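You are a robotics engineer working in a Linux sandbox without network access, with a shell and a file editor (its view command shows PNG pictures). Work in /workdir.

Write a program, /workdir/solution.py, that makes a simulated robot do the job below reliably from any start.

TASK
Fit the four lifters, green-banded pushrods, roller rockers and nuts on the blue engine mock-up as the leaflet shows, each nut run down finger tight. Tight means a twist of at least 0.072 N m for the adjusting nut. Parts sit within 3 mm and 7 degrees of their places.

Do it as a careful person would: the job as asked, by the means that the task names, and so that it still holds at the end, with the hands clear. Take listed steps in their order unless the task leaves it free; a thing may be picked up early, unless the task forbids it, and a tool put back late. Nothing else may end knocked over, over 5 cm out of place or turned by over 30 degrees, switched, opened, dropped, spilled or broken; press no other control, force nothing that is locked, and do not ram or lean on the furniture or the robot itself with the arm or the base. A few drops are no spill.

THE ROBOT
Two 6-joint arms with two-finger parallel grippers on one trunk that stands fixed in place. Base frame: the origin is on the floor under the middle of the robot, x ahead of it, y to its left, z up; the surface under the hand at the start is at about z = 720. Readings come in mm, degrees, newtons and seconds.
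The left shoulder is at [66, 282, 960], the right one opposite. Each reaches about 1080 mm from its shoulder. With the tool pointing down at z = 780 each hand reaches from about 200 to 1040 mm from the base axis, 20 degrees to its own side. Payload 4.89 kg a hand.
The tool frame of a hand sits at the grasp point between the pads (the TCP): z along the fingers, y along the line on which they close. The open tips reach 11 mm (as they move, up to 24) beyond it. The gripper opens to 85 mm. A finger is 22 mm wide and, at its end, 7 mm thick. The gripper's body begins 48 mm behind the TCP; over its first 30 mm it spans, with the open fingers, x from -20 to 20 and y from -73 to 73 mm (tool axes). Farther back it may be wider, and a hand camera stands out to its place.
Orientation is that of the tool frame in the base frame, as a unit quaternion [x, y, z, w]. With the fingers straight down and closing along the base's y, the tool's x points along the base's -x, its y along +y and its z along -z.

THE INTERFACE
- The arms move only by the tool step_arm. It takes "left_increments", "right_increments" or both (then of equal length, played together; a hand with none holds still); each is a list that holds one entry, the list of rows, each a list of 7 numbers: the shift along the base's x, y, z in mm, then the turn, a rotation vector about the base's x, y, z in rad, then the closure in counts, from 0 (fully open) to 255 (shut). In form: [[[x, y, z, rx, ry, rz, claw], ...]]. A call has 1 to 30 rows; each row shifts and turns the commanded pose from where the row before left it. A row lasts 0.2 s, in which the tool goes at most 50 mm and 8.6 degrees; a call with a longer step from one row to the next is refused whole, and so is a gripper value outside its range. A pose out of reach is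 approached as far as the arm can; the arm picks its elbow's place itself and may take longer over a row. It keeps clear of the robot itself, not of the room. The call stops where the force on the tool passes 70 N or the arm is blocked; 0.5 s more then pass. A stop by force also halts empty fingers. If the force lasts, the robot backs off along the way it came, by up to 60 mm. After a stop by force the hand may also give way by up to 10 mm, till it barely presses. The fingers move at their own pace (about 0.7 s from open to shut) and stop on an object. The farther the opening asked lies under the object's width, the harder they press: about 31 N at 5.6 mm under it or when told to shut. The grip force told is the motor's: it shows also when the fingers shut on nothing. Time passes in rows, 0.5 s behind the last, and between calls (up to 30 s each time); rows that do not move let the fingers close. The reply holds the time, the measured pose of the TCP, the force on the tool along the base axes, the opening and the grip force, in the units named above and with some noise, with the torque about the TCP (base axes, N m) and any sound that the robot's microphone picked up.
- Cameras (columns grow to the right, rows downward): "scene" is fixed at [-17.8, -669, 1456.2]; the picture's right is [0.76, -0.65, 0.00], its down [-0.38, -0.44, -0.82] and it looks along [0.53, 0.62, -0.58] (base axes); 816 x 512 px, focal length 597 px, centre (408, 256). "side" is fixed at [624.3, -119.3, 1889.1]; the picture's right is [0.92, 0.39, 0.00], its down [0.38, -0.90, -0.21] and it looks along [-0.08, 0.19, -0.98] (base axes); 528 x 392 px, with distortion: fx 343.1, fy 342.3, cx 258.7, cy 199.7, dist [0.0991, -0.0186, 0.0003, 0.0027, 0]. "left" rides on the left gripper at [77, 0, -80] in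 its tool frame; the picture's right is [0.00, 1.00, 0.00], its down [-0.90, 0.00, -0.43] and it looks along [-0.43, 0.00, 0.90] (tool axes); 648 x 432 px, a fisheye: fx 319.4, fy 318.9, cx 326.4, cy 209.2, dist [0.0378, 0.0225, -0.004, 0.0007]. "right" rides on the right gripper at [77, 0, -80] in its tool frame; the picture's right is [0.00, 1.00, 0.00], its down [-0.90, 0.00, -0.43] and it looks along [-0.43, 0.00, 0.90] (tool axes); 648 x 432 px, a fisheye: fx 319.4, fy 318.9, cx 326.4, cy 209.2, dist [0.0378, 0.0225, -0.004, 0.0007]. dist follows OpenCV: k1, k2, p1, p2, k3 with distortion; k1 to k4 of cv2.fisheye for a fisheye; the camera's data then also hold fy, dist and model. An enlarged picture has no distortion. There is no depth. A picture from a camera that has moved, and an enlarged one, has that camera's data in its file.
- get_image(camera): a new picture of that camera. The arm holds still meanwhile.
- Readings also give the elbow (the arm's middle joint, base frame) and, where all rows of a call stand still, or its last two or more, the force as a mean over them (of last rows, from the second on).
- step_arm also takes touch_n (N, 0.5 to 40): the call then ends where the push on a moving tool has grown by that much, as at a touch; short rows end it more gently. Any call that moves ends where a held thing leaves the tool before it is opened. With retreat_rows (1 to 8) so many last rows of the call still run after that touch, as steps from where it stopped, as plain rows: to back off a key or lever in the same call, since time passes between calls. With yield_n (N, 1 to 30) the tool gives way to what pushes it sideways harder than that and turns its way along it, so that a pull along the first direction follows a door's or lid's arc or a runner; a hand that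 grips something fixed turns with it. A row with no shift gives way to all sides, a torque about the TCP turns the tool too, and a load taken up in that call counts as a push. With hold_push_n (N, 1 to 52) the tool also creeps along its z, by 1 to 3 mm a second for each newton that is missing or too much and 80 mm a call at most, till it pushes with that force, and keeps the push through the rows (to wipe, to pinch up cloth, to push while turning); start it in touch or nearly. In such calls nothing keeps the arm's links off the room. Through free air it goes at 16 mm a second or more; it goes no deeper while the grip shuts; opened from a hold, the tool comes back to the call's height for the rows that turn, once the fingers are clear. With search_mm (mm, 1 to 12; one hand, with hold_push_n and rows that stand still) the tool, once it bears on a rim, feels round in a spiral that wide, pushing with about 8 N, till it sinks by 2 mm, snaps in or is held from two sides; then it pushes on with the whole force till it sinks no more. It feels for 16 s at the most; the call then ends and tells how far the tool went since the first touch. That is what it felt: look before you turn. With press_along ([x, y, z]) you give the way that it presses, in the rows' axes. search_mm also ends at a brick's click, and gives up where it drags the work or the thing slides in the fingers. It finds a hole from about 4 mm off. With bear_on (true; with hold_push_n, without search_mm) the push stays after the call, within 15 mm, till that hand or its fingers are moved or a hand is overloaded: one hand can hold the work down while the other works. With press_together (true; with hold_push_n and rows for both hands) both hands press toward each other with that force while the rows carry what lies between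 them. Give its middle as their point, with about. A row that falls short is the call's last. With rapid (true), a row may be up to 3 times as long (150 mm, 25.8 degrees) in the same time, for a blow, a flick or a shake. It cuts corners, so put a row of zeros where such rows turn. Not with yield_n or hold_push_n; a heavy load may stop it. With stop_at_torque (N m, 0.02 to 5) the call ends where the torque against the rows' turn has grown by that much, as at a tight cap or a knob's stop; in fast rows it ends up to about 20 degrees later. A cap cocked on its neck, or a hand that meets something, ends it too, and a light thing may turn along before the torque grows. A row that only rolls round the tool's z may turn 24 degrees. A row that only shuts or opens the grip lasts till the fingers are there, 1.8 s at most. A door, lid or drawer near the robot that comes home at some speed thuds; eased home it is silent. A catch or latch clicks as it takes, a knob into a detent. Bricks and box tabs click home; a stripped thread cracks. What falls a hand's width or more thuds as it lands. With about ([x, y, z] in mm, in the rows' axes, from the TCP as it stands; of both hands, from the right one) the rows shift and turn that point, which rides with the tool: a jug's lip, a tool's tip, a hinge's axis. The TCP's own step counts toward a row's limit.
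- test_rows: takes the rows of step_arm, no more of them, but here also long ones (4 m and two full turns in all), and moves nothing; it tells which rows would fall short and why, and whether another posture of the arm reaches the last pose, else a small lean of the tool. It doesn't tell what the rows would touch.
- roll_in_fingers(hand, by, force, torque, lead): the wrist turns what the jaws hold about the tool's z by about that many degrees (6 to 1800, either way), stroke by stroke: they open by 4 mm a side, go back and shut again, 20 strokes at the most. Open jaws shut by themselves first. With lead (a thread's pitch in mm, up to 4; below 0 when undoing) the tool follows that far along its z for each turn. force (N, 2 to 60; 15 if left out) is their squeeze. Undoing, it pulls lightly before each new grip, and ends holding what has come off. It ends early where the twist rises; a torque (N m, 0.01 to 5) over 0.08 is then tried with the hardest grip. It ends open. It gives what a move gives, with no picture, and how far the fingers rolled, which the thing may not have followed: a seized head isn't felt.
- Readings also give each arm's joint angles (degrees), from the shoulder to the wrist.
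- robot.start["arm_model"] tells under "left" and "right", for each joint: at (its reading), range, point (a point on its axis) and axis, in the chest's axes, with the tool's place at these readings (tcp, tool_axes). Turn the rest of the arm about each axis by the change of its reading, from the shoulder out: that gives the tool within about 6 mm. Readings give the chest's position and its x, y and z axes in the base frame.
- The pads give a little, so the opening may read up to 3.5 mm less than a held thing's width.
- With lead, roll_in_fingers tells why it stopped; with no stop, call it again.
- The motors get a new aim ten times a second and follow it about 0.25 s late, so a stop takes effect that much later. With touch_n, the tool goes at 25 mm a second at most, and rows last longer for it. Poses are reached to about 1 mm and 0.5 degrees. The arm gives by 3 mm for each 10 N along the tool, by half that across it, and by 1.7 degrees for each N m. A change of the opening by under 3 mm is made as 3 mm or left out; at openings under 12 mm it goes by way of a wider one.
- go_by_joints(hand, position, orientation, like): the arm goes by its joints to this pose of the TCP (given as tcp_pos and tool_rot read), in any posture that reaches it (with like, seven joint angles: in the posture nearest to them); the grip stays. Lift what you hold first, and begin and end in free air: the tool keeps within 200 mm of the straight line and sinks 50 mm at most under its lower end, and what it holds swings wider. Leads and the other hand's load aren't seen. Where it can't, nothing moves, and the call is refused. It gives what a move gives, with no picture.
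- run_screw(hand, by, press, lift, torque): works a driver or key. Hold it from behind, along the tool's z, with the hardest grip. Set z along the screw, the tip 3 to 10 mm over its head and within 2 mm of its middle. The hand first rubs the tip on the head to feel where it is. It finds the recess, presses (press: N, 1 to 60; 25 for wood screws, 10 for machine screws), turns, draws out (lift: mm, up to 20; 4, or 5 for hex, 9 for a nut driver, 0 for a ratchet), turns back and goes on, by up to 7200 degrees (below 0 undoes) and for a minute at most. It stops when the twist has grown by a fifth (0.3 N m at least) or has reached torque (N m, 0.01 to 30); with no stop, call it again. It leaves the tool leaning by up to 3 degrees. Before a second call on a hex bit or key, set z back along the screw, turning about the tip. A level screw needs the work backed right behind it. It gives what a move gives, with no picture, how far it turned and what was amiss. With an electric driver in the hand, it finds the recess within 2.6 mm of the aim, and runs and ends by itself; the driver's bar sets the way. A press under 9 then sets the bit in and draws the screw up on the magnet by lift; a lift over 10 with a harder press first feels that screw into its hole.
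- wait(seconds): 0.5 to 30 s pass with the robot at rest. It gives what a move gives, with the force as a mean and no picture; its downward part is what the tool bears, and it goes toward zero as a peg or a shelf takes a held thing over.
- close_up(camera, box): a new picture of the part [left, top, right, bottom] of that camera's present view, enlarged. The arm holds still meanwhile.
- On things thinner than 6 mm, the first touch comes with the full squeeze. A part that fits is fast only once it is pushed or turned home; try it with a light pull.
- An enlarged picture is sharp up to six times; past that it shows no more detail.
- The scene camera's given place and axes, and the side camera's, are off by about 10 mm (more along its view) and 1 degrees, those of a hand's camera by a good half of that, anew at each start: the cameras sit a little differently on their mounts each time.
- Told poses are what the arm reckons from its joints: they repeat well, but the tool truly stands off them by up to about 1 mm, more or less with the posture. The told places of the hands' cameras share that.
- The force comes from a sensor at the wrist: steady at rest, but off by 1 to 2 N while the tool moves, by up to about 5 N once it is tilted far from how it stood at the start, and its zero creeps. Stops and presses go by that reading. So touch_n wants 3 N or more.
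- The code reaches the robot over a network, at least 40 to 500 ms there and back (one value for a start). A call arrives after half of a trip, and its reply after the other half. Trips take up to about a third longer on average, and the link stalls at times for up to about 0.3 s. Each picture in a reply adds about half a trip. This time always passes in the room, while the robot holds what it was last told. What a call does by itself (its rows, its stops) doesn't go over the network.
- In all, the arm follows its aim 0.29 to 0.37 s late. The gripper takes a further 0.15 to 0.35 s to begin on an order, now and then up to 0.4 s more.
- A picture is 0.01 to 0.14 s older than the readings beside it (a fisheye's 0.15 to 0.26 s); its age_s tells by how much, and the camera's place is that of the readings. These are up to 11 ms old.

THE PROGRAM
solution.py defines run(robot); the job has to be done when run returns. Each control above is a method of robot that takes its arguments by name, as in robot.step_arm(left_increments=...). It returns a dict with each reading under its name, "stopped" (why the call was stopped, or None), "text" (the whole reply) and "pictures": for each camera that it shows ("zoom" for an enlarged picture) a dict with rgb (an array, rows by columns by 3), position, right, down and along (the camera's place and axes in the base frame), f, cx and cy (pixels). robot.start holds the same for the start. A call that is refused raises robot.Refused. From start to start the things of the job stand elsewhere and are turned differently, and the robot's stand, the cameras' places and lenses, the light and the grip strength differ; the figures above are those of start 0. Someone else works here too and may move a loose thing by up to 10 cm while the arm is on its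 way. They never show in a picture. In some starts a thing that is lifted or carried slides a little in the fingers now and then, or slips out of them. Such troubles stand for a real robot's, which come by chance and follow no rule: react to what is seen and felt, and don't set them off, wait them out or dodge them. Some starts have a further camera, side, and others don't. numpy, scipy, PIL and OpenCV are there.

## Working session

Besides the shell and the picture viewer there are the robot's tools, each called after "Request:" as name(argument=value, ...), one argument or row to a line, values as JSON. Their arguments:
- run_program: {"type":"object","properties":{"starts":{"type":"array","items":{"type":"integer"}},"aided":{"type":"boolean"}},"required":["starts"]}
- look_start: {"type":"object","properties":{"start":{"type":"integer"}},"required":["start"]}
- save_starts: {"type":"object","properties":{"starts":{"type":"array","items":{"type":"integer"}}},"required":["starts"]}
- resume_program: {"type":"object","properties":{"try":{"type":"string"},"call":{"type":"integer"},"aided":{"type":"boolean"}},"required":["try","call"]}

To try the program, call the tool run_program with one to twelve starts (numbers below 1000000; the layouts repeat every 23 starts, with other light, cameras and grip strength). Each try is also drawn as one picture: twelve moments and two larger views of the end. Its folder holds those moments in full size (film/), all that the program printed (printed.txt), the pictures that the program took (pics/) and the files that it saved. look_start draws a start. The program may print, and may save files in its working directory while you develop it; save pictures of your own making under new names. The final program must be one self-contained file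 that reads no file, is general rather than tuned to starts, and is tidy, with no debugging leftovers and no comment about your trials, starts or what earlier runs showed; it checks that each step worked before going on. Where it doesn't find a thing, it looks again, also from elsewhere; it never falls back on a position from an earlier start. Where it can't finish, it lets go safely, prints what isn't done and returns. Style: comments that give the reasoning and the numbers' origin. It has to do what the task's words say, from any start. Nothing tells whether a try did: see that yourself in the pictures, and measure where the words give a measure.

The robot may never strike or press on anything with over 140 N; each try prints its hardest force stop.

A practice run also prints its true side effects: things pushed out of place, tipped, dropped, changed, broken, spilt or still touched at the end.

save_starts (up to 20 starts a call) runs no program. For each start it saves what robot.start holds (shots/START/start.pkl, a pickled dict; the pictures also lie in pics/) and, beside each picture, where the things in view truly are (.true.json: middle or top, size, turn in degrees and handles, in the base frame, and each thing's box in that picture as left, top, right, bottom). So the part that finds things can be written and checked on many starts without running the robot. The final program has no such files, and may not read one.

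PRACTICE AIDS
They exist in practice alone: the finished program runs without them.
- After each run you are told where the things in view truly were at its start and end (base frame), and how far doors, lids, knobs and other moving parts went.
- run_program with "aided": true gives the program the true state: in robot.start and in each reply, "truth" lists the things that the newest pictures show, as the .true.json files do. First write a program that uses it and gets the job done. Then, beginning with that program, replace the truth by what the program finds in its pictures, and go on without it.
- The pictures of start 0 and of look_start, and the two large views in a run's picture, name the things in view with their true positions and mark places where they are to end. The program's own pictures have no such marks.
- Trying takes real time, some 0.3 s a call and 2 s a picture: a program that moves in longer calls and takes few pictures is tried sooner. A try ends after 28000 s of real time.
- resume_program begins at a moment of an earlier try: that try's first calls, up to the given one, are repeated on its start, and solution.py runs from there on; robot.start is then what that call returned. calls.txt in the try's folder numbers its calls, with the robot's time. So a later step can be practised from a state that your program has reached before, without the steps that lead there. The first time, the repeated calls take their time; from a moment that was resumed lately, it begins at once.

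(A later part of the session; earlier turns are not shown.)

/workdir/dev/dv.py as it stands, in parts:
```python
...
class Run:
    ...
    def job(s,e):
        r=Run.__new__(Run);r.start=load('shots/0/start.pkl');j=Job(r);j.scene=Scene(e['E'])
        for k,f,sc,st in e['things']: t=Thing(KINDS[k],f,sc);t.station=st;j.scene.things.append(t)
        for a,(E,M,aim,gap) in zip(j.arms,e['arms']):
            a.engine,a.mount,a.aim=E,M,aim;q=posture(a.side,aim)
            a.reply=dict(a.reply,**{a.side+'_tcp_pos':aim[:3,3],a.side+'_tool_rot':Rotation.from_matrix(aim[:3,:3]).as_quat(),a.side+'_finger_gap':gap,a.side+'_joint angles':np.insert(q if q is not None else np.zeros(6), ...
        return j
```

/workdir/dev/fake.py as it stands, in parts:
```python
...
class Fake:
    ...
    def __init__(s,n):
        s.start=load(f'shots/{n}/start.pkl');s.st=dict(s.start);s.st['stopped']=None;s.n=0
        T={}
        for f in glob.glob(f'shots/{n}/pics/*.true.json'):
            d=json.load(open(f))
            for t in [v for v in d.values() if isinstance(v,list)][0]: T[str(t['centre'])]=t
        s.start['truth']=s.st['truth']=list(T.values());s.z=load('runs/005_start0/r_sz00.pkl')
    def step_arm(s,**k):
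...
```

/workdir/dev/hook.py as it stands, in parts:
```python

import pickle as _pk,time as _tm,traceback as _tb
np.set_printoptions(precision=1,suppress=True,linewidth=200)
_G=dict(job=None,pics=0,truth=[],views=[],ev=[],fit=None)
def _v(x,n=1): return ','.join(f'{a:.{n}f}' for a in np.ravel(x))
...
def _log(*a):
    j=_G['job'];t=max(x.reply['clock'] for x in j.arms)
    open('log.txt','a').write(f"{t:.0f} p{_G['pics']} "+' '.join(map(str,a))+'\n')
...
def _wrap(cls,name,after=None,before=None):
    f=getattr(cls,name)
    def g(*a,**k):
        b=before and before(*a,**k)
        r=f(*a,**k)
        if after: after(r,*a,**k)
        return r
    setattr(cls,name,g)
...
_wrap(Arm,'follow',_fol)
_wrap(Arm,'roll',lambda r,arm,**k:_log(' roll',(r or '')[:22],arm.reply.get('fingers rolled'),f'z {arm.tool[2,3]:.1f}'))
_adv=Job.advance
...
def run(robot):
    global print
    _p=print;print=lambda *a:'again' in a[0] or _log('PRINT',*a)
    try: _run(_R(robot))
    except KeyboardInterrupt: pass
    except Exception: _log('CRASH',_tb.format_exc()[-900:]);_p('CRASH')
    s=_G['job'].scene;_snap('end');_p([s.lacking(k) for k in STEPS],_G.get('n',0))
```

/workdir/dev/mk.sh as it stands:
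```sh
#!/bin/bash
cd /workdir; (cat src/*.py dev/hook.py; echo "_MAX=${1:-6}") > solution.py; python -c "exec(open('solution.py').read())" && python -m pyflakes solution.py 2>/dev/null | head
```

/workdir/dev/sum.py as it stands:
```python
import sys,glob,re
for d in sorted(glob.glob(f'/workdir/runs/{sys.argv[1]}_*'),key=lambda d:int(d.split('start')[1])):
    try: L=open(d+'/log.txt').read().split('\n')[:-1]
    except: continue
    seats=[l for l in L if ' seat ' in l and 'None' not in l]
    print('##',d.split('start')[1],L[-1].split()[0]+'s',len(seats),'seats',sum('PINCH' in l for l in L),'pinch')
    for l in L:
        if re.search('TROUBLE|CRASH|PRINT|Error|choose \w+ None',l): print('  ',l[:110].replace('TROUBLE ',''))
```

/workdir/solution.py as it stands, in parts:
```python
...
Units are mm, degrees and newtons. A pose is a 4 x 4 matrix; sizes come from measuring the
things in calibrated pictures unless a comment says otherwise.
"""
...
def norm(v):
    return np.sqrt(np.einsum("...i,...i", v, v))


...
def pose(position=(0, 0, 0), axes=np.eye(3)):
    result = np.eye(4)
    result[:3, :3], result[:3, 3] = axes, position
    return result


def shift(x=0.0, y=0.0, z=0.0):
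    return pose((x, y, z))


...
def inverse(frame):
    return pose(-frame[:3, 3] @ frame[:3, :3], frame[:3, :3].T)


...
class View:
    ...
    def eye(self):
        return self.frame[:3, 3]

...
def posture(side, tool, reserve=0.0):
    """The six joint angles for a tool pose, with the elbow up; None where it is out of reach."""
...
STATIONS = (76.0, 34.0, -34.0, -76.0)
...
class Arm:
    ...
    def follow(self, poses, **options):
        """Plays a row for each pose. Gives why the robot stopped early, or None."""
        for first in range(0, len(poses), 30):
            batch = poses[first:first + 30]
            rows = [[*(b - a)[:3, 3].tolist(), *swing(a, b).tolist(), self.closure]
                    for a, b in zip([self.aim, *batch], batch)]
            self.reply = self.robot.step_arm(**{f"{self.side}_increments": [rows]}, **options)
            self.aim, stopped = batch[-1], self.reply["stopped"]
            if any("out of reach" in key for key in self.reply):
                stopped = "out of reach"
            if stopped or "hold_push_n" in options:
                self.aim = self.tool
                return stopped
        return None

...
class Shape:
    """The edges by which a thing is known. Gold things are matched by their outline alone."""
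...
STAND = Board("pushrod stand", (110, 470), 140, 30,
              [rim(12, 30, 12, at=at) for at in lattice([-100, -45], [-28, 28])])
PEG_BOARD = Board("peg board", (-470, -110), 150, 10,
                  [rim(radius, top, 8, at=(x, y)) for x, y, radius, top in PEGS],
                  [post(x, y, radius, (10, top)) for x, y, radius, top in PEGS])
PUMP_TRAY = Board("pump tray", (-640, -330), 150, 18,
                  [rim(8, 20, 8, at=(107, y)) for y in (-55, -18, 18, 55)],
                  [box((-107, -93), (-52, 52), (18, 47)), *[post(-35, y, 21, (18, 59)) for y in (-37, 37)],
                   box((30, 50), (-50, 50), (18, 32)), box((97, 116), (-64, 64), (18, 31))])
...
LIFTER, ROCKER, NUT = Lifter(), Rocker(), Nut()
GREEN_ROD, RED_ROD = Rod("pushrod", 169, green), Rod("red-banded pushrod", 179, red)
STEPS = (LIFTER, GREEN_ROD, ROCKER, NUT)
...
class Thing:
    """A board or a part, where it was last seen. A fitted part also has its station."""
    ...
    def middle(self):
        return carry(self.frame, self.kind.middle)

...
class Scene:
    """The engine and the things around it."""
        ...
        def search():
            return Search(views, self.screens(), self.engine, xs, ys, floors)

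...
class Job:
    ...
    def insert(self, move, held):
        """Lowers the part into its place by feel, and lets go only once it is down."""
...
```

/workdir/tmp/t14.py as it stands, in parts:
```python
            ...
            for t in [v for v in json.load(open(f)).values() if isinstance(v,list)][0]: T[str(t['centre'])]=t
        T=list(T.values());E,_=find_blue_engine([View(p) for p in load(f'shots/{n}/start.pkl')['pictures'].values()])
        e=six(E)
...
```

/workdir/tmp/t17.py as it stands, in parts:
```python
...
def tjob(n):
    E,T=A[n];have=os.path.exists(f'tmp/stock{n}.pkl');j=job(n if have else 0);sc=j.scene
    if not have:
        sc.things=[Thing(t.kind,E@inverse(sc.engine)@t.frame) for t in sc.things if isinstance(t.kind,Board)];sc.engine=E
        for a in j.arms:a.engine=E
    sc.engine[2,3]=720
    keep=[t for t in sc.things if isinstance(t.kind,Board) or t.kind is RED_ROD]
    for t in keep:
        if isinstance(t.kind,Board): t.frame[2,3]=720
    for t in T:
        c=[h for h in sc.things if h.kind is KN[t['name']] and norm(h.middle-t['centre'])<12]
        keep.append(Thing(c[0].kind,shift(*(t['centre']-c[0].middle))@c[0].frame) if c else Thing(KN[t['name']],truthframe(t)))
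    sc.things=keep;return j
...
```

Request:
run_program(
  starts=[1,2,7,12],
  aided=true,
)

```text
start 1: the program ran to its end; ended at 195 s after 85 calls; force stops 0; side effects: vt lifter0 is still touched; picture: runs/020_start1/film.png
truly, at the start (base frame, mm): solid lifter middle [460.0, -84.0, 745.0], turned -133.0 degrees; green-banded pushrod middle [620.0, 73.0, 809.0], turned -90.0 degrees; roller rocker middle [525.0, -453.0, 751.0], turned 164.0 degrees; solid lifter middle [736.0, -72.0, 745.0], turned -3.0 degrees; green-banded pushrod middle [619.0, -23.0, 809.0], turned -90.0 degrees; roller rocker middle [482.0, -614.0, 739.0], turned 147.0 degrees; solid lifter middle [730.0, 73.0, 745.0], turned -99.0 degrees; green-banded pushrod middle [685.0, 72.0, 809.0], turned -90.0 degrees; roller rocker middle [755.0, -203.0, 739.0], turned 134.0 degrees; solid lifter middle [755.0, 116.0, 745.0], turned -57.0 degrees; green-banded pushrod middle [685.0, 25.0, 809.0], turned -90.0 degrees; roller rocker middle [558.0, -628.0, 739.0], turned 11.0 degrees; adjusting nut middle [464.0, -187.0, 733.0], turned -120.0 degrees; adjusting nut middle [774.0, -353.0, 728.0], turned -29.0 degrees; adjusting nut middle [735.0, -374.0, 728.0], turned -35.0 degrees; adjusting nut middle [453.0, -227.0, 728.0], turned -2.0 degrees
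truly, at the end (base frame, mm): solid lifter middle [514.0, -155.0, 836.0], turned -44.0 degrees; green-banded pushrod middle [620.0, 73.0, 809.0], turned -90.0 degrees; roller rocker middle [525.0, -453.0, 751.0], turned 164.0 degrees; solid lifter middle [736.0, -72.0, 745.0], turned -3.0 degrees; green-banded pushrod middle [619.0, -23.0, 809.0], turned -90.0 degrees; roller rocker middle [482.0, -614.0, 739.0], turned 147.0 degrees; solid lifter middle [730.0, 73.0, 745.0], turned -99.0 degrees; green-banded pushrod middle [685.0, 72.0, 809.0], turned -90.0 degrees; roller rocker middle [755.0, -203.0, 739.0], turned 134.0 degrees; solid lifter middle [755.0, 116.0, 745.0], turned -57.0 degrees; green-banded pushrod middle [685.0, 25.0, 809.0], turned -90.0 degrees; roller rocker middle [558.0, -628.0, 739.0], turned 11.0 degrees; adjusting nut middle [464.0, -187.0, 733.0], turned -120.0 degrees; adjusting nut middle [774.0, -353.0, 728.0], turned -29.0 degrees; adjusting nut middle [735.0, -374.0, 728.0], turned -35.0 degrees; adjusting nut middle [453.0, -227.0, 728.0], turned -2.0 degrees
CRASH
[4, 4, 4, 4] 0

start 2: the program ran to its end; ended at 215 s after 87 calls; force stops 0; side effects: vt lifter3 is still touched; picture: runs/020_start2/film.png
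truly, at the start (base frame, mm): solid lifter middle [379.0, 148.0, 731.0], turned -94.0 degrees; green-banded pushrod middle [562.0, 324.0, 809.0], turned -90.0 degrees; roller rocker middle [416.0, -145.0, 741.0], turned 76.0 degrees; solid lifter middle [672.0, 214.0, 745.0], turned -145.0 degrees; green-banded pushrod middle [562.0, 228.0, 809.0], turned -90.0 degrees; roller rocker middle [597.0, -297.0, 751.0], turned 175.0 degrees; solid lifter middle [663.0, 272.0, 745.0], turned -156.0 degrees; green-banded pushrod middle [627.0, 324.0, 809.0], turned -90.0 degrees; roller rocker middle [701.0, 22.0, 739.0], turned 133.0 degrees; solid lifter middle [362.0, 312.0, 745.0], turned 13.0 degrees; green-banded pushrod middle [627.0, 276.0, 809.0], turned -90.0 degrees; roller rocker middle [369.0, -79.0, 739.0], turned 28.0 degrees; adjusting nut middle [702.0, -249.0, 728.0], turned -110.0 degrees; adjusting nut middle [609.0, -120.0, 736.0], turned -112.0 degrees; adjusting nut middle [618.0, -343.0, 728.0], turned -54.0 degrees; adjusting nut middle [632.0, -147.0, 728.0], turned -105.0 degrees
truly, at the end (base frame, mm): solid lifter middle [379.0, 148.0, 731.0], turned -94.0 degrees; green-banded pushrod middle [562.0, 324.0, 809.0], turned -90.0 degrees; roller rocker middle [416.0, -145.0, 741.0], turned 76.0 degrees; solid lifter middle [672.0, 214.0, 745.0], turned -145.0 degrees; green-banded pushrod middle [562.0, 228.0, 809.0], turned -90.0 degrees; roller rocker middle [597.0, -297.0, 751.0], turned 175.0 degrees; solid lifter middle [663.0, 272.0, 745.0], turned -156.0 degrees; green-banded pushrod middle [627.0, 324.0, 809.0], turned -90.0 degrees; roller rocker middle [701.0, 22.0, 739.0], turned 133.0 degrees; solid lifter middle [467.0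, 96.0, 835.0], turned -122.0 degrees; green-banded pushrod middle [627.0, 276.0, 809.0], turned -90.0 degrees; roller rocker middle [369.0, -79.0, 739.0], turned 28.0 degrees; adjusting nut middle [702.0, -249.0, 728.0], turned -110.0 degrees; adjusting nut middle [609.0, -120.0, 736.0], turned -112.0 degrees; adjusting nut middle [618.0, -343.0, 728.0], turned -54.0 degrees; adjusting nut middle [632.0, -147.0, 728.0], turned -105.0 degrees
CRASH
[4, 4, 4, 4] 0

start 7: the program ran to its end; ended at 240 s after 87 calls; force stops 0; side effects: vt lifter3 is still touched; picture: runs/020_start7/film.png
truly, at the start (base frame, mm): solid lifter middle [846.0, 71.0, 745.0], turned -174.0 degrees; green-banded pushrod middle [704.0, 156.0, 809.0], turned -98.0 degrees; roller rocker middle [733.0, -290.0, 738.0], turned -161.0 degrees; solid lifter middle [709.0, 24.0, 751.0], turned 116.0 degrees; green-banded pushrod middle [691.0, 61.0, 809.0], turned -98.0 degrees; roller rocker middle [836.0, -200.0, 739.0], turned -61.0 degrees; solid lifter middle [674.0, 198.0, 745.0], turned -73.0 degrees; green-banded pushrod middle [768.0, 147.0, 809.0], turned -98.0 degrees; roller rocker middle [833.0, -455.0, 739.0], turned -67.0 degrees; solid lifter middle [561.0, -141.0, 745.0], turned -52.0 degrees; green-banded pushrod middle [761.0, 100.0, 809.0], turned -98.0 degrees; roller rocker middle [830.0, -143.0, 739.0], turned 26.0 degrees; adjusting nut middle [705.0, -503.0, 728.0], turned 53.0 degrees; adjusting nut middle [553.0, -239.0, 728.0], turned -6.0 degrees; adjusting nut middle [604.0, -472.0, 728.0], turned 92.0 degrees; adjusting nut middle [682.0, -387.0, 740.0], turned -150.0 degrees
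truly, at the end (base frame, mm): solid lifter middle [846.0, 71.0, 745.0], turned -174.0 degrees; green-banded pushrod middle [704.0, 156.0, 809.0], turned -98.0 degrees; roller rocker middle [733.0, -290.0, 738.0], turned -161.0 degrees; solid lifter middle [709.0, 24.0, 751.0], turned 116.0 degrees; green-banded pushrod middle [691.0, 61.0, 809.0], turned -98.0 degrees; roller rocker middle [836.0, -200.0, 739.0], turned -61.0 degrees; solid lifter middle [674.0, 198.0, 745.0], turned -73.0 degrees; green-banded pushrod middle [768.0, 147.0, 809.0], turned -98.0 degrees; roller rocker middle [833.0, -455.0, 739.0], turned -67.0 degrees; solid lifter middle [615.0, -54.0, 836.0], turned -37.0 degrees; green-banded pushrod middle [761.0, 100.0, 809.0], turned -98.0 degrees; roller rocker middle [830.0, -143.0, 739.0], turned 26.0 degrees; adjusting nut middle [705.0, -503.0, 728.0], turned 53.0 degrees; adjusting nut middle [553.0, -239.0, 728.0], turned -6.0 degrees; adjusting nut middle [604.0, -472.0, 728.0], turned 92.0 degrees; adjusting nut middle [682.0, -387.0, 740.0], turned -150.0 degrees
CRASH
[4, 4, 4, 4] 0

start 12: the program ran to its end; ended at 228 s after 89 calls; force stops 0; side effects: vt lifter0 is still touched; picture: runs/020_start12/film.png
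truly, at the start (base frame, mm): solid lifter middle [417.0, 121.0, 745.0], turned 109.0 degrees; green-banded pushrod middle [652.0, 247.0, 809.0], turned -87.0 degrees; roller rocker middle [752.0, -310.0, 739.0], turned -114.0 degrees; solid lifter middle [732.0, 115.0, 745.0], turned 113.0 degrees; green-banded pushrod middle [656.0, 151.0, 809.0], turned -87.0 degrees; roller rocker middle [445.0, -74.0, 739.0], turned -79.0 degrees; solid lifter middle [748.0, 50.0, 745.0], turned 38.0 degrees; green-banded pushrod middle [717.0, 250.0, 809.0], turned -87.0 degrees; roller rocker middle [508.0, -412.0, 739.0], turned 105.0 degrees; solid lifter middle [463.0, -26.0, 745.0], turned -78.0 degrees; green-banded pushrod middle [719.0, 202.0, 809.0], turned -87.0 degrees; roller rocker middle [431.0, -291.0, 740.0], turned 22.0 degrees; adjusting nut middle [538.0, -201.0, 736.0], turned 154.0 degrees; adjusting nut middle [647.0, -410.0, 728.0], turned -72.0 degrees; adjusting nut middle [760.0, -219.0, 728.0], turned -119.0 degrees; red-banded pushrod middle [655.0, 199.0, 813.0], turned -87.0 degrees
truly, at the end (base frame, mm): solid lifter middle [515.0, 47.0, 833.0], turned -132.0 degrees; green-banded pushrod middle [652.0, 247.0, 809.0], turned -87.0 degrees; roller rocker middle [752.0, -310.0, 739.0], turned -114.0 degrees; solid lifter middle [732.0, 115.0, 745.0], turned 113.0 degrees; green-banded pushrod middle [656.0, 151.0, 809.0], turned -87.0 degrees; roller rocker middle [445.0, -74.0, 739.0], turned -79.0 degrees; solid lifter middle [748.0, 50.0, 745.0], turned 38.0 degrees; green-banded pushrod middle [717.0, 250.0, 809.0], turned -87.0 degrees; roller rocker middle [508.0, -412.0, 739.0], turned 105.0 degrees; solid lifter middle [463.0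, -26.0, 745.0], turned -78.0 degrees; green-banded pushrod middle [719.0, 202.0, 809.0], turned -87.0 degrees; roller rocker middle [431.0, -291.0, 740.0], turned 22.0 degrees; adjusting nut middle [538.0, -201.0, 736.0], turned 154.0 degrees; adjusting nut middle [647.0, -410.0, 728.0], turned -72.0 degrees; adjusting nut middle [760.0, -219.0, 728.0], turned -119.0 degrees; red-banded pushrod middle [655.0, 199.0, 813.0], turned -87.0 degrees
CRASH
[4, 4, 4, 4] 0
```

```bash
cd /workdir; python -W ignore dev/sum.py 020
```

```text
Traceback (most recent call last):
  File "/workdir/dev/sum.py", line 6, in <module>
    print('##',d.split('start')[1],L[-1].split()[0]+'s',len(seats),'seats',sum('PINCH' in l for l in L),'pinch')
                                   ~~~~~~~~~~~~~^^^
IndexError: list index out of range
```

```bash
cd /workdir && tail -8 runs/020_start1/log.txt | cut -c1-200
```

```text
  File "solution.py", line 2044, in <lambda>
    _wrap(Job,'in_hand',lambda r,j,m,h,d:(_snap('in_hand',held=h,grip=tuple(m.grip),kind=m.thing.kind.name,fit=_G['fit']),_log('in_hand',f"{_G['fit'][1]:.2f}",'slid',_v((r[0]-h)[:3,3]),f'{turned(r[0],
                                                                                                                                                                                            ~~~~~~^^^^^^
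  File "solution.py", line 78, in turned
    return np.degrees(np.arccos(np.clip((np.sum(a[:3, :3] * b[:3, :3]) - 1) / 2, -1, 1)))
                                                ~^^^^^^^^
IndexError: too many indices for array: array is 1-dimensional, but 2 were indexed
```

```bash
cd /workdir && python - <<'E'
s=open('dev/hook.py').read()
i=s.index("_wrap(Job,'in_hand'");j=s.index('\n',i)
s=s[:i]+s[i:j].replace('r[0]','r').replace("""'y',_v((inverse(m.arm.tool)@_G['fit'][0]-r)[1,3]),""","")+s[j:]
s=s.replace("""        if after: after(r,*a,**k)
""","""        try: after and after(r,*a,**k)
        except Exception as e: _log('hookError',name,repr(e))
""")
open('dev/hook.py','w').write(s)
s=open('dev/sum.py').read().replace("L=open(d+'/log.txt').read().split('\\n')[:-1]","L=[l for l in open(d+'/log.txt').read().split('\\n') if l.strip()]").replace("search('TROUBLE","search(r'TROUBLE")
open('dev/sum.py','w').write(s)
E
cat > dev/smoke.py <<'E'
"""Runs solution.py on a kinematic stand-in with perception stubbed: python dev/smoke.py layout faultrate seed"""
import sys,os,pickle,random,time
n,rate=int(sys.argv[1]),float(sys.argv[2]);random.seed(int(sys.argv[3]));src=open('/workdir/solution.py').read()
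k=src.find('import pickle as _pk');exec(compile(src[:k] if k>0 else src,'/workdir/solution.py','exec'))
load=lambda f:pickle.load(open('/workdir/'+f,'rb'));os.makedirs(f'/tmp/smoke{n}',exist_ok=True);os.chdir(f'/tmp/smoke{n}');open('log.txt','w')
KINDS={k.name:k for k in(LIFTER,GREEN_ROD,RED_ROD,ROCKER,NUT,STAND,PEG_BOARD,PUMP_TRAY)};E0,T0=load(f'tmp/stock{n}.pkl');W=[0];bad=lambda:random.random()<rate
THINGS=[Thing(KINDS[k],f,s) for k,f,s in T0]
for K in STEPS:
    for t,y in zip(sorted([t for t in THINGS if t.kind is K],key=lambda t:-t.middle[0])[:int(os.environ.get('DONE',3))],random.sample(STATIONS,4)):
        t.station=y;t.frame=E0@shift(y=y,z=-K.run)@K.seat;t.is_tight=True
class Fake:
    class Refused(Exception): pass
    def __init__(s):
        s.start=load(f'shots/{n}/start.pkl');s.st=dict(s.start);s.st['stopped']=None;s.z=load('runs/005_start0/r_sz00.pkl')
    def step_arm(s,**k):
        s.st=dict(s.st,stopped=None)
        for h in('left','right'):
            rows=k.get(h+'_increments',[None])[0]
            if rows is None: continue
            assert 1<=len(rows)<=30
            if 'touch_n' in k and bad(): rows=rows[:len(rows)//2];s.st['stopped']='the force on the tool changed'
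            for r in rows:
                assert norm(r[:3])<=50 and np.degrees(norm(r[3:6]))<=8.6 and 0<=r[6]<=255,r
                s.st[h+'_tcp_pos']=np.add(s.st[h+'_tcp_pos'],r[:3]);R=Rotation.from_rotvec(r[3:6])*Rotation.from_quat(s.st[h+'_tool_rot']);s.st[h+'_tool_rot']=R.as_quat()
                s.st[h+'_joint angles']=np.insert(posture(h,pose(s.st[h+'_tcp_pos'],R.as_matrix()),-2),2,0);s.st['clock']+=.2
                s.st[h+'_finger_gap']=85-r[6]/3 if r[6]<255 else W[0]
            if r[6]==255 and bad() and random.random()<.3: W[0]=0
        s.st['clock']+=.8
        return s.st
    def roll_in_fingers(s,**k): return dict(s.st,**{'stopped':None if bad() else 'the twist rose','fingers rolled':20})
    def close_up(s,**k): return {'pictures':{'zoom':s.z}}
    def get_image(s,camera): return s.start
    def wait(s,seconds): return s.st
r=None
Shape.fit=lambda s,V,F,*a,**k:(np.array(F,float).reshape(-1,4,4)[0],.1 if bad() else .8)
engine_in=lambda v,g:E0;calibrate=lambda s:(np.eye(4),E0);find_blue_engine=lambda v:(E0,50000)
def ts(s,*a,**k): s.things=list(THINGS)
Scene.take_stock=ts;Scene.measure=lambda s,t,V:not bad();Scene.moved_thing=lambda s,v:None
cs=Scene.check_seat
def check(s,t,V,E):
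    tight=t.is_tight;cs(s,t,V,E);t.is_tight=tight
Scene.check_seat=check
if k>0: exec(compile('\n'*src[:k].count('\n')+src[k:],'/workdir/solution.py','exec'))
t0=time.time();run(Fake());print('smoke done',round(time.time()-t0))
E
sed -i "s/            if r\[6\]==255 and bad()/            if rows and r[6]==255 and bad()/" dev/smoke.py; dev/mk.sh 7; export OMP_NUM_THREADS=1; python dev/smoke.py 0 0 1 & python dev/smoke.py 15 0.08 1; wait; grep -A12 -E "CRASH" /tmp/smoke*/log.txt | cut -c1-160; grep -E "TROUBLE|hookE" /tmp/smoke*/log.txt
```

```text
[1, 1, 1, 1] 7
[1, 1, 1, 1] 7
/tmp/smoke0/log.txt:131 p46 TROUBLE the fingers shut to 0.0 mm, which is not on the lifter
/tmp/smoke0/log.txt:204 p80 TROUBLE the fingers shut to 0.0 mm, which is not on the lifter
/tmp/smoke0/log.txt:288 p114 TROUBLE the fingers shut to 0.0 mm, which is not on the lifter
/tmp/smoke0/log.txt:357 p148 TROUBLE the fingers shut to 0.0 mm, which is not on the lifter
/tmp/smoke0/log.txt:446 p182 TROUBLE the fingers shut to 0.0 mm, which is not on the lifter
/tmp/smoke0/log.txt:516 p216 TROUBLE the fingers shut to 0.0 mm, which is not on the lifter
/tmp/smoke0/log.txt:602 p250 TROUBLE the fingers shut to 0.0 mm, which is not on the lifter
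/tmp/smoke15/log.txt:129 p46 TROUBLE the fingers shut to 0.0 mm, which is not on the lifter
/tmp/smoke15/log.txt:199 p80 TROUBLE the fingers shut to 0.0 mm, which is not on the lifter
/tmp/smoke15/log.txt:293 p114 TROUBLE the fingers shut to 0.0 mm, which is not on the lifter
/tmp/smoke15/log.txt:373 p148 TROUBLE the fingers shut to 0.0 mm, which is not on the lifter
/tmp/smoke15/log.txt:465 p182 TROUBLE the fingers shut to 0.0 mm, which is not on the lifter
/tmp/smoke15/log.txt:548 p216 TROUBLE the fingers shut to 0.0 mm, which is not on the lifter
/tmp/smoke15/log.txt:638 p250 TROUBLE the fingers shut to 0.0 mm, which is not on the lifter
```

```bash
cd /workdir && ls && wc -l src/*.py && cat dev/smoke.py && cat dev/hook.py && cat dev/mk.sh
```

```text
dev
pics
runs
shots
solution.py
src
start0
tmp
   174 src/a_geometry.py
    57 src/b_view.py
    91 src/c_body.py
    38 src/d_scene.py
   313 src/e_arm.py
   243 src/h_edges.py
    78 src/i_engine.py
   243 src/j_things.py
   159 src/k_scene.py
   206 src/l_plan.py
   401 src/m_job.py
  2003 total
"""Runs solution.py on a kinematic stand-in with perception stubbed: python dev/smoke.py layout faultrate seed"""
import sys,os,pickle,random,time
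n,rate=int(sys.argv[1]),float(sys.argv[2]);random.seed(int(sys.argv[3]));src=open('/workdir/solution.py').read()
k=src.find('import pickle as _pk');exec(compile(src[:k] if k>0 else src,'/workdir/solution.py','exec'))
load=lambda f:pickle.load(open('/workdir/'+f,'rb'));os.makedirs(f'/tmp/smoke{n}',exist_ok=True);os.chdir(f'/tmp/smoke{n}');open('log.txt','w')
KINDS={k.name:k for k in(LIFTER,GREEN_ROD,RED_ROD,ROCKER,NUT,STAND,PEG_BOARD,PUMP_TRAY)};E0,T0=load(f'tmp/stock{n}.pkl');W=[0];bad=lambda:random.random()<rate
THINGS=[Thing(KINDS[k],f,s) for k,f,s in T0]
for K in STEPS:
    for t,y in zip(sorted([t for t in THINGS if t.kind is K],key=lambda t:-t.middle[0])[:int(os.environ.get('DONE',3))],random.sample(STATIONS,4)):
        t.station=y;t.frame=E0@shift(y=y,z=-K.run)@K.seat;t.is_tight=True
class Fake:
    class Refused(Exception): pass
    def __init__(s):
        s.start=load(f'shots/{n}/start.pkl');s.st=dict(s.start);s.st['stopped']=None;s.z=load('runs/005_start0/r_sz00.pkl')
    def step_arm(s,**k):
        s.st=dict(s.st,stopped=None)
        for h in('left','right'):
            rows=k.get(h+'_increments',[None])[0]
            if rows is None: continue
            assert 1<=len(rows)<=30
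            if 'touch_n' in k and bad(): rows=rows[:len(rows)//2];s.st['stopped']='the force on the tool changed'
            for r in rows:
                assert norm(r[:3])<=50 and np.degrees(norm(r[3:6]))<=8.6 and 0<=r[6]<=255,r
                s.st[h+'_tcp_pos']=np.add(s.st[h+'_tcp_pos'],r[:3]);R=Rotation.from_rotvec(r[3:6])*Rotation.from_quat(s.st[h+'_tool_rot']);s.st[h+'_tool_rot']=R.as_quat()
                s.st[h+'_joint angles']=np.insert(posture(h,pose(s.st[h+'_tcp_pos'],R.as_matrix()),-2),2,0);s.st['clock']+=.2
                s.st[h+'_finger_gap']=85-r[6]/3 if r[6]<255 else W[0]
            if rows and r[6]==255 and bad() and random.random()<.3: W[0]=0
        s.st['clock']+=.8
        return s.st
    def roll_in_fingers(s,**k): return dict(s.st,**{'stopped':None if bad() else 'the twist rose','fingers rolled':20})
    def close_up(s,**k): return {'pictures':{'zoom':s.z}}
    def get_image(s,camera): return s.start
    def wait(s,seconds): return s.st
r=None
Shape.fit=lambda s,V,F,*a,**k:(np.array(F,float).reshape(-1,4,4)[0],.1 if bad() else .8)
engine_in=lambda v,g:E0;calibrate=lambda s:(np.eye(4),E0);find_blue_engine=lambda v:(E0,50000)
def ts(s,*a,**k): s.things=list(THINGS)
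Scene.take_stock=ts;Scene.measure=lambda s,t,V:not bad();Scene.moved_thing=lambda s,v:None
cs=Scene.check_seat
def check(s,t,V,E):
    tight=t.is_tight;cs(s,t,V,E);t.is_tight=tight
Scene.check_seat=check
if k>0: exec(compile('\n'*src[:k].count('\n')+src[k:],'/workdir/solution.py','exec'))
t0=time.time();run(Fake());print('smoke done',round(time.time()-t0))


import pickle as _pk,time as _tm,traceback as _tb
np.set_printoptions(precision=1,suppress=True,linewidth=200)
_G=dict(job=None,pics=0,truth=[],views=[],ev=[],fit=None)
def _v(x,n=1): return ','.join(f'{a:.{n}f}' for a in np.ravel(x))
def _six(F,n=1): return _v(np.r_[F[:3,3],np.degrees(Rotation.from_matrix(F[:3,:3]).as_rotvec())],n)
def _e(p): return _v(carry(inverse(_G['job'].scene.engine),p),0)
def _log(*a):
    j=_G['job'];t=max(x.reply['clock'] for x in j.arms)
    open('log.txt','a').write(f"{t:.0f} p{_G['pics']} "+' '.join(map(str,a))+'\n')
def _snap(tag,**k):
    j=_G['job']
    _G['ev'].append(dict(tag=tag,pics=_G['pics'],E=j.scene.engine,things=[(t.kind.name,t.frame,t.score,t.station) for t in j.scene.things],arms=[(a.engine,a.mount,a.aim,a.gap) for a in j.arms],truth=_G['truth'],**k))
    _pk.dump(dict(ev=_G['ev'],views=_G['views']),open('ev.pkl','wb'))
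def _tr(kind,F):
    c=[t for t in _G['truth'] if kind.name in t['name']];m=carry(F,kind.middle)
    if not c: return ''
    t=min(c,key=lambda t:norm(m-t['centre']));return f"[err {_v(m-t['centre'])} tilt {angle(F[:3,2],Z):.0f}/{t['tilt']:.0f}]"
def _wrap(cls,name,after=None,before=None):
    f=getattr(cls,name)
    def g(*a,**k):
        b=before and before(*a,**k)
        r=f(*a,**k)
        try: after and after(r,*a,**k)
        except Exception as e: _log('hookError',name,repr(e))
        return r
    setattr(cls,name,g)
def _pic(v,arm,*a):
    _G['pics']+=1;_G['views'].append(dict(v.__dict__,rgb=None,fingers=(arm.tool,arm.gap),cache={}))
_wrap(Arm,'picture',_pic)
_wrap(Shape,'fit',lambda r,*a,**k:_G.update(fit=r))
_wrap(Job,'__init__',lambda r,j,*a:_G.update(job=j))
_wrap(Job,'find_engine',lambda r,j:_log('engine',*[_six(a.engine,2) for a in j.able_arms()]))
_wrap(Scene,'take_stock',lambda r,s,V,*a:(_snap('stock',n=len(V)),_log('stock',len(s.things),*[f'{t.kind.name[:3]}{t.score*100:.0f}'+(f'({_e(t.middle)})' if t.score<.5 else '') for t in s.things if t.station is None])))
_wrap(Scene,'measure',lambda r,s,t,V:_log('measure',t.kind.name,r,len(V),f'{t.score:.2f}',_e(t.middle),_tr(t.kind,t.frame)),lambda s,t,V:_snap('measure',i=s.things.index(t),n=len(V)))
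def _ch(m,j,arm,t):
    _snap('choose',i=j.scene.things.index(t),arm=arm.side)
    _log('choose',arm.side,m and f"st {m.station} cost {m.cost:.1f} w {m.grip.width} gaps {m.take.gap} {m.put.gap} grip {_six(m.grip.tool,0)} lean {angle((m.take.frames[0]@m.grip.tool)[:3,2],-Z):.0f}>{angle((m.put.frames[0]@m.grip.tool)[:3,2],-Z):.0f}"+(' PINCH' if m.grip.slack>9 else ''),f"{_tm.process_time():.0f}cpu")
_wrap(Job,'choose',_ch)
_wrap(Job,'take',lambda h,j,m:_log('took gap',m.arm.gap,f"sc {_G['fit'][1]:.2f}",'trim',_v((_G['fit'][0]-m.thing.frame)[:3,3]),'dev',_v((h@m.grip.tool)[:3,3])))
_wrap(Job,'in_hand',lambda r,j,m,h,d:(_snap('in_hand',held=h,grip=tuple(m.grip),kind=m.thing.kind.name,fit=_G['fit']),_log('in_hand',f"{_G['fit'][1]:.2f}",'slid',_v((r-h)[:3,3]),f'{turned(r,h):.1f}',_tr(m.thing.kind,m.arm.tool@r))))
_wrap(Scene,'check_seat',lambda r,s,t,V,E:(_snap('seat',i=s.things.index(t),n=len(V),fit=_G['fit']),_log('seat',t.kind.name,t.station,f"{_G['fit'][1]:.2f}",_six(inverse(E)@_G['fit'][0]),t.is_tight or '',_tr(t.kind,_G['fit'][0]))))
def _fol(r,arm,poses,**k):
    if r: _log(' stop',arm.side[0],k.get('touch_n',''),r[:42],'short',_v((arm.tool-poses[-1])[:3,3]),'at',_e(arm.tool[:3,3]),'F',_v(arm.reading('ft_force'),0))
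_wrap(Arm,'follow',_fol)
_wrap(Arm,'roll',lambda r,arm,**k:_log(' roll',(r or '')[:22],arm.reply.get('fingers rolled'),f'z {arm.tool[2,3]:.1f}'))
_adv=Job.advance
def _advance(j,*a):
    try: return _adv(j,*a)
    except Trouble as t:
        _log('TROUBLE',t);_snap('trouble');_G['n']=_G.get('n',0)+1
        if _G['n']>=_MAX: raise KeyboardInterrupt
        raise
Job.advance=_advance
_run=run
class _R:
    def __init__(s,r): s._r=r
    def __getattr__(s,n): return getattr(s._r,n)
    def close_up(s,**k):
        r=s._r.close_up(**k);_G['truth']=r.get('truth',[]);return r
def run(robot):
    global print
    _p=print;print=lambda *a:'again' in a[0] or _log('PRINT',*a)
    try: _run(_R(robot))
    except KeyboardInterrupt: pass
    except Exception: _log('CRASH',_tb.format_exc()[-900:]);_p('CRASH')
    s=_G['job'].scene;_snap('end');_p([s.lacking(k) for k in STEPS],_G.get('n',0))
#!/bin/bash
cd /workdir; (cat src/*.py dev/hook.py; echo "_MAX=${1:-6}") > solution.py; python -c "exec(open('solution.py').read())" && python -m pyflakes solution.py 2>/dev/null | head
```

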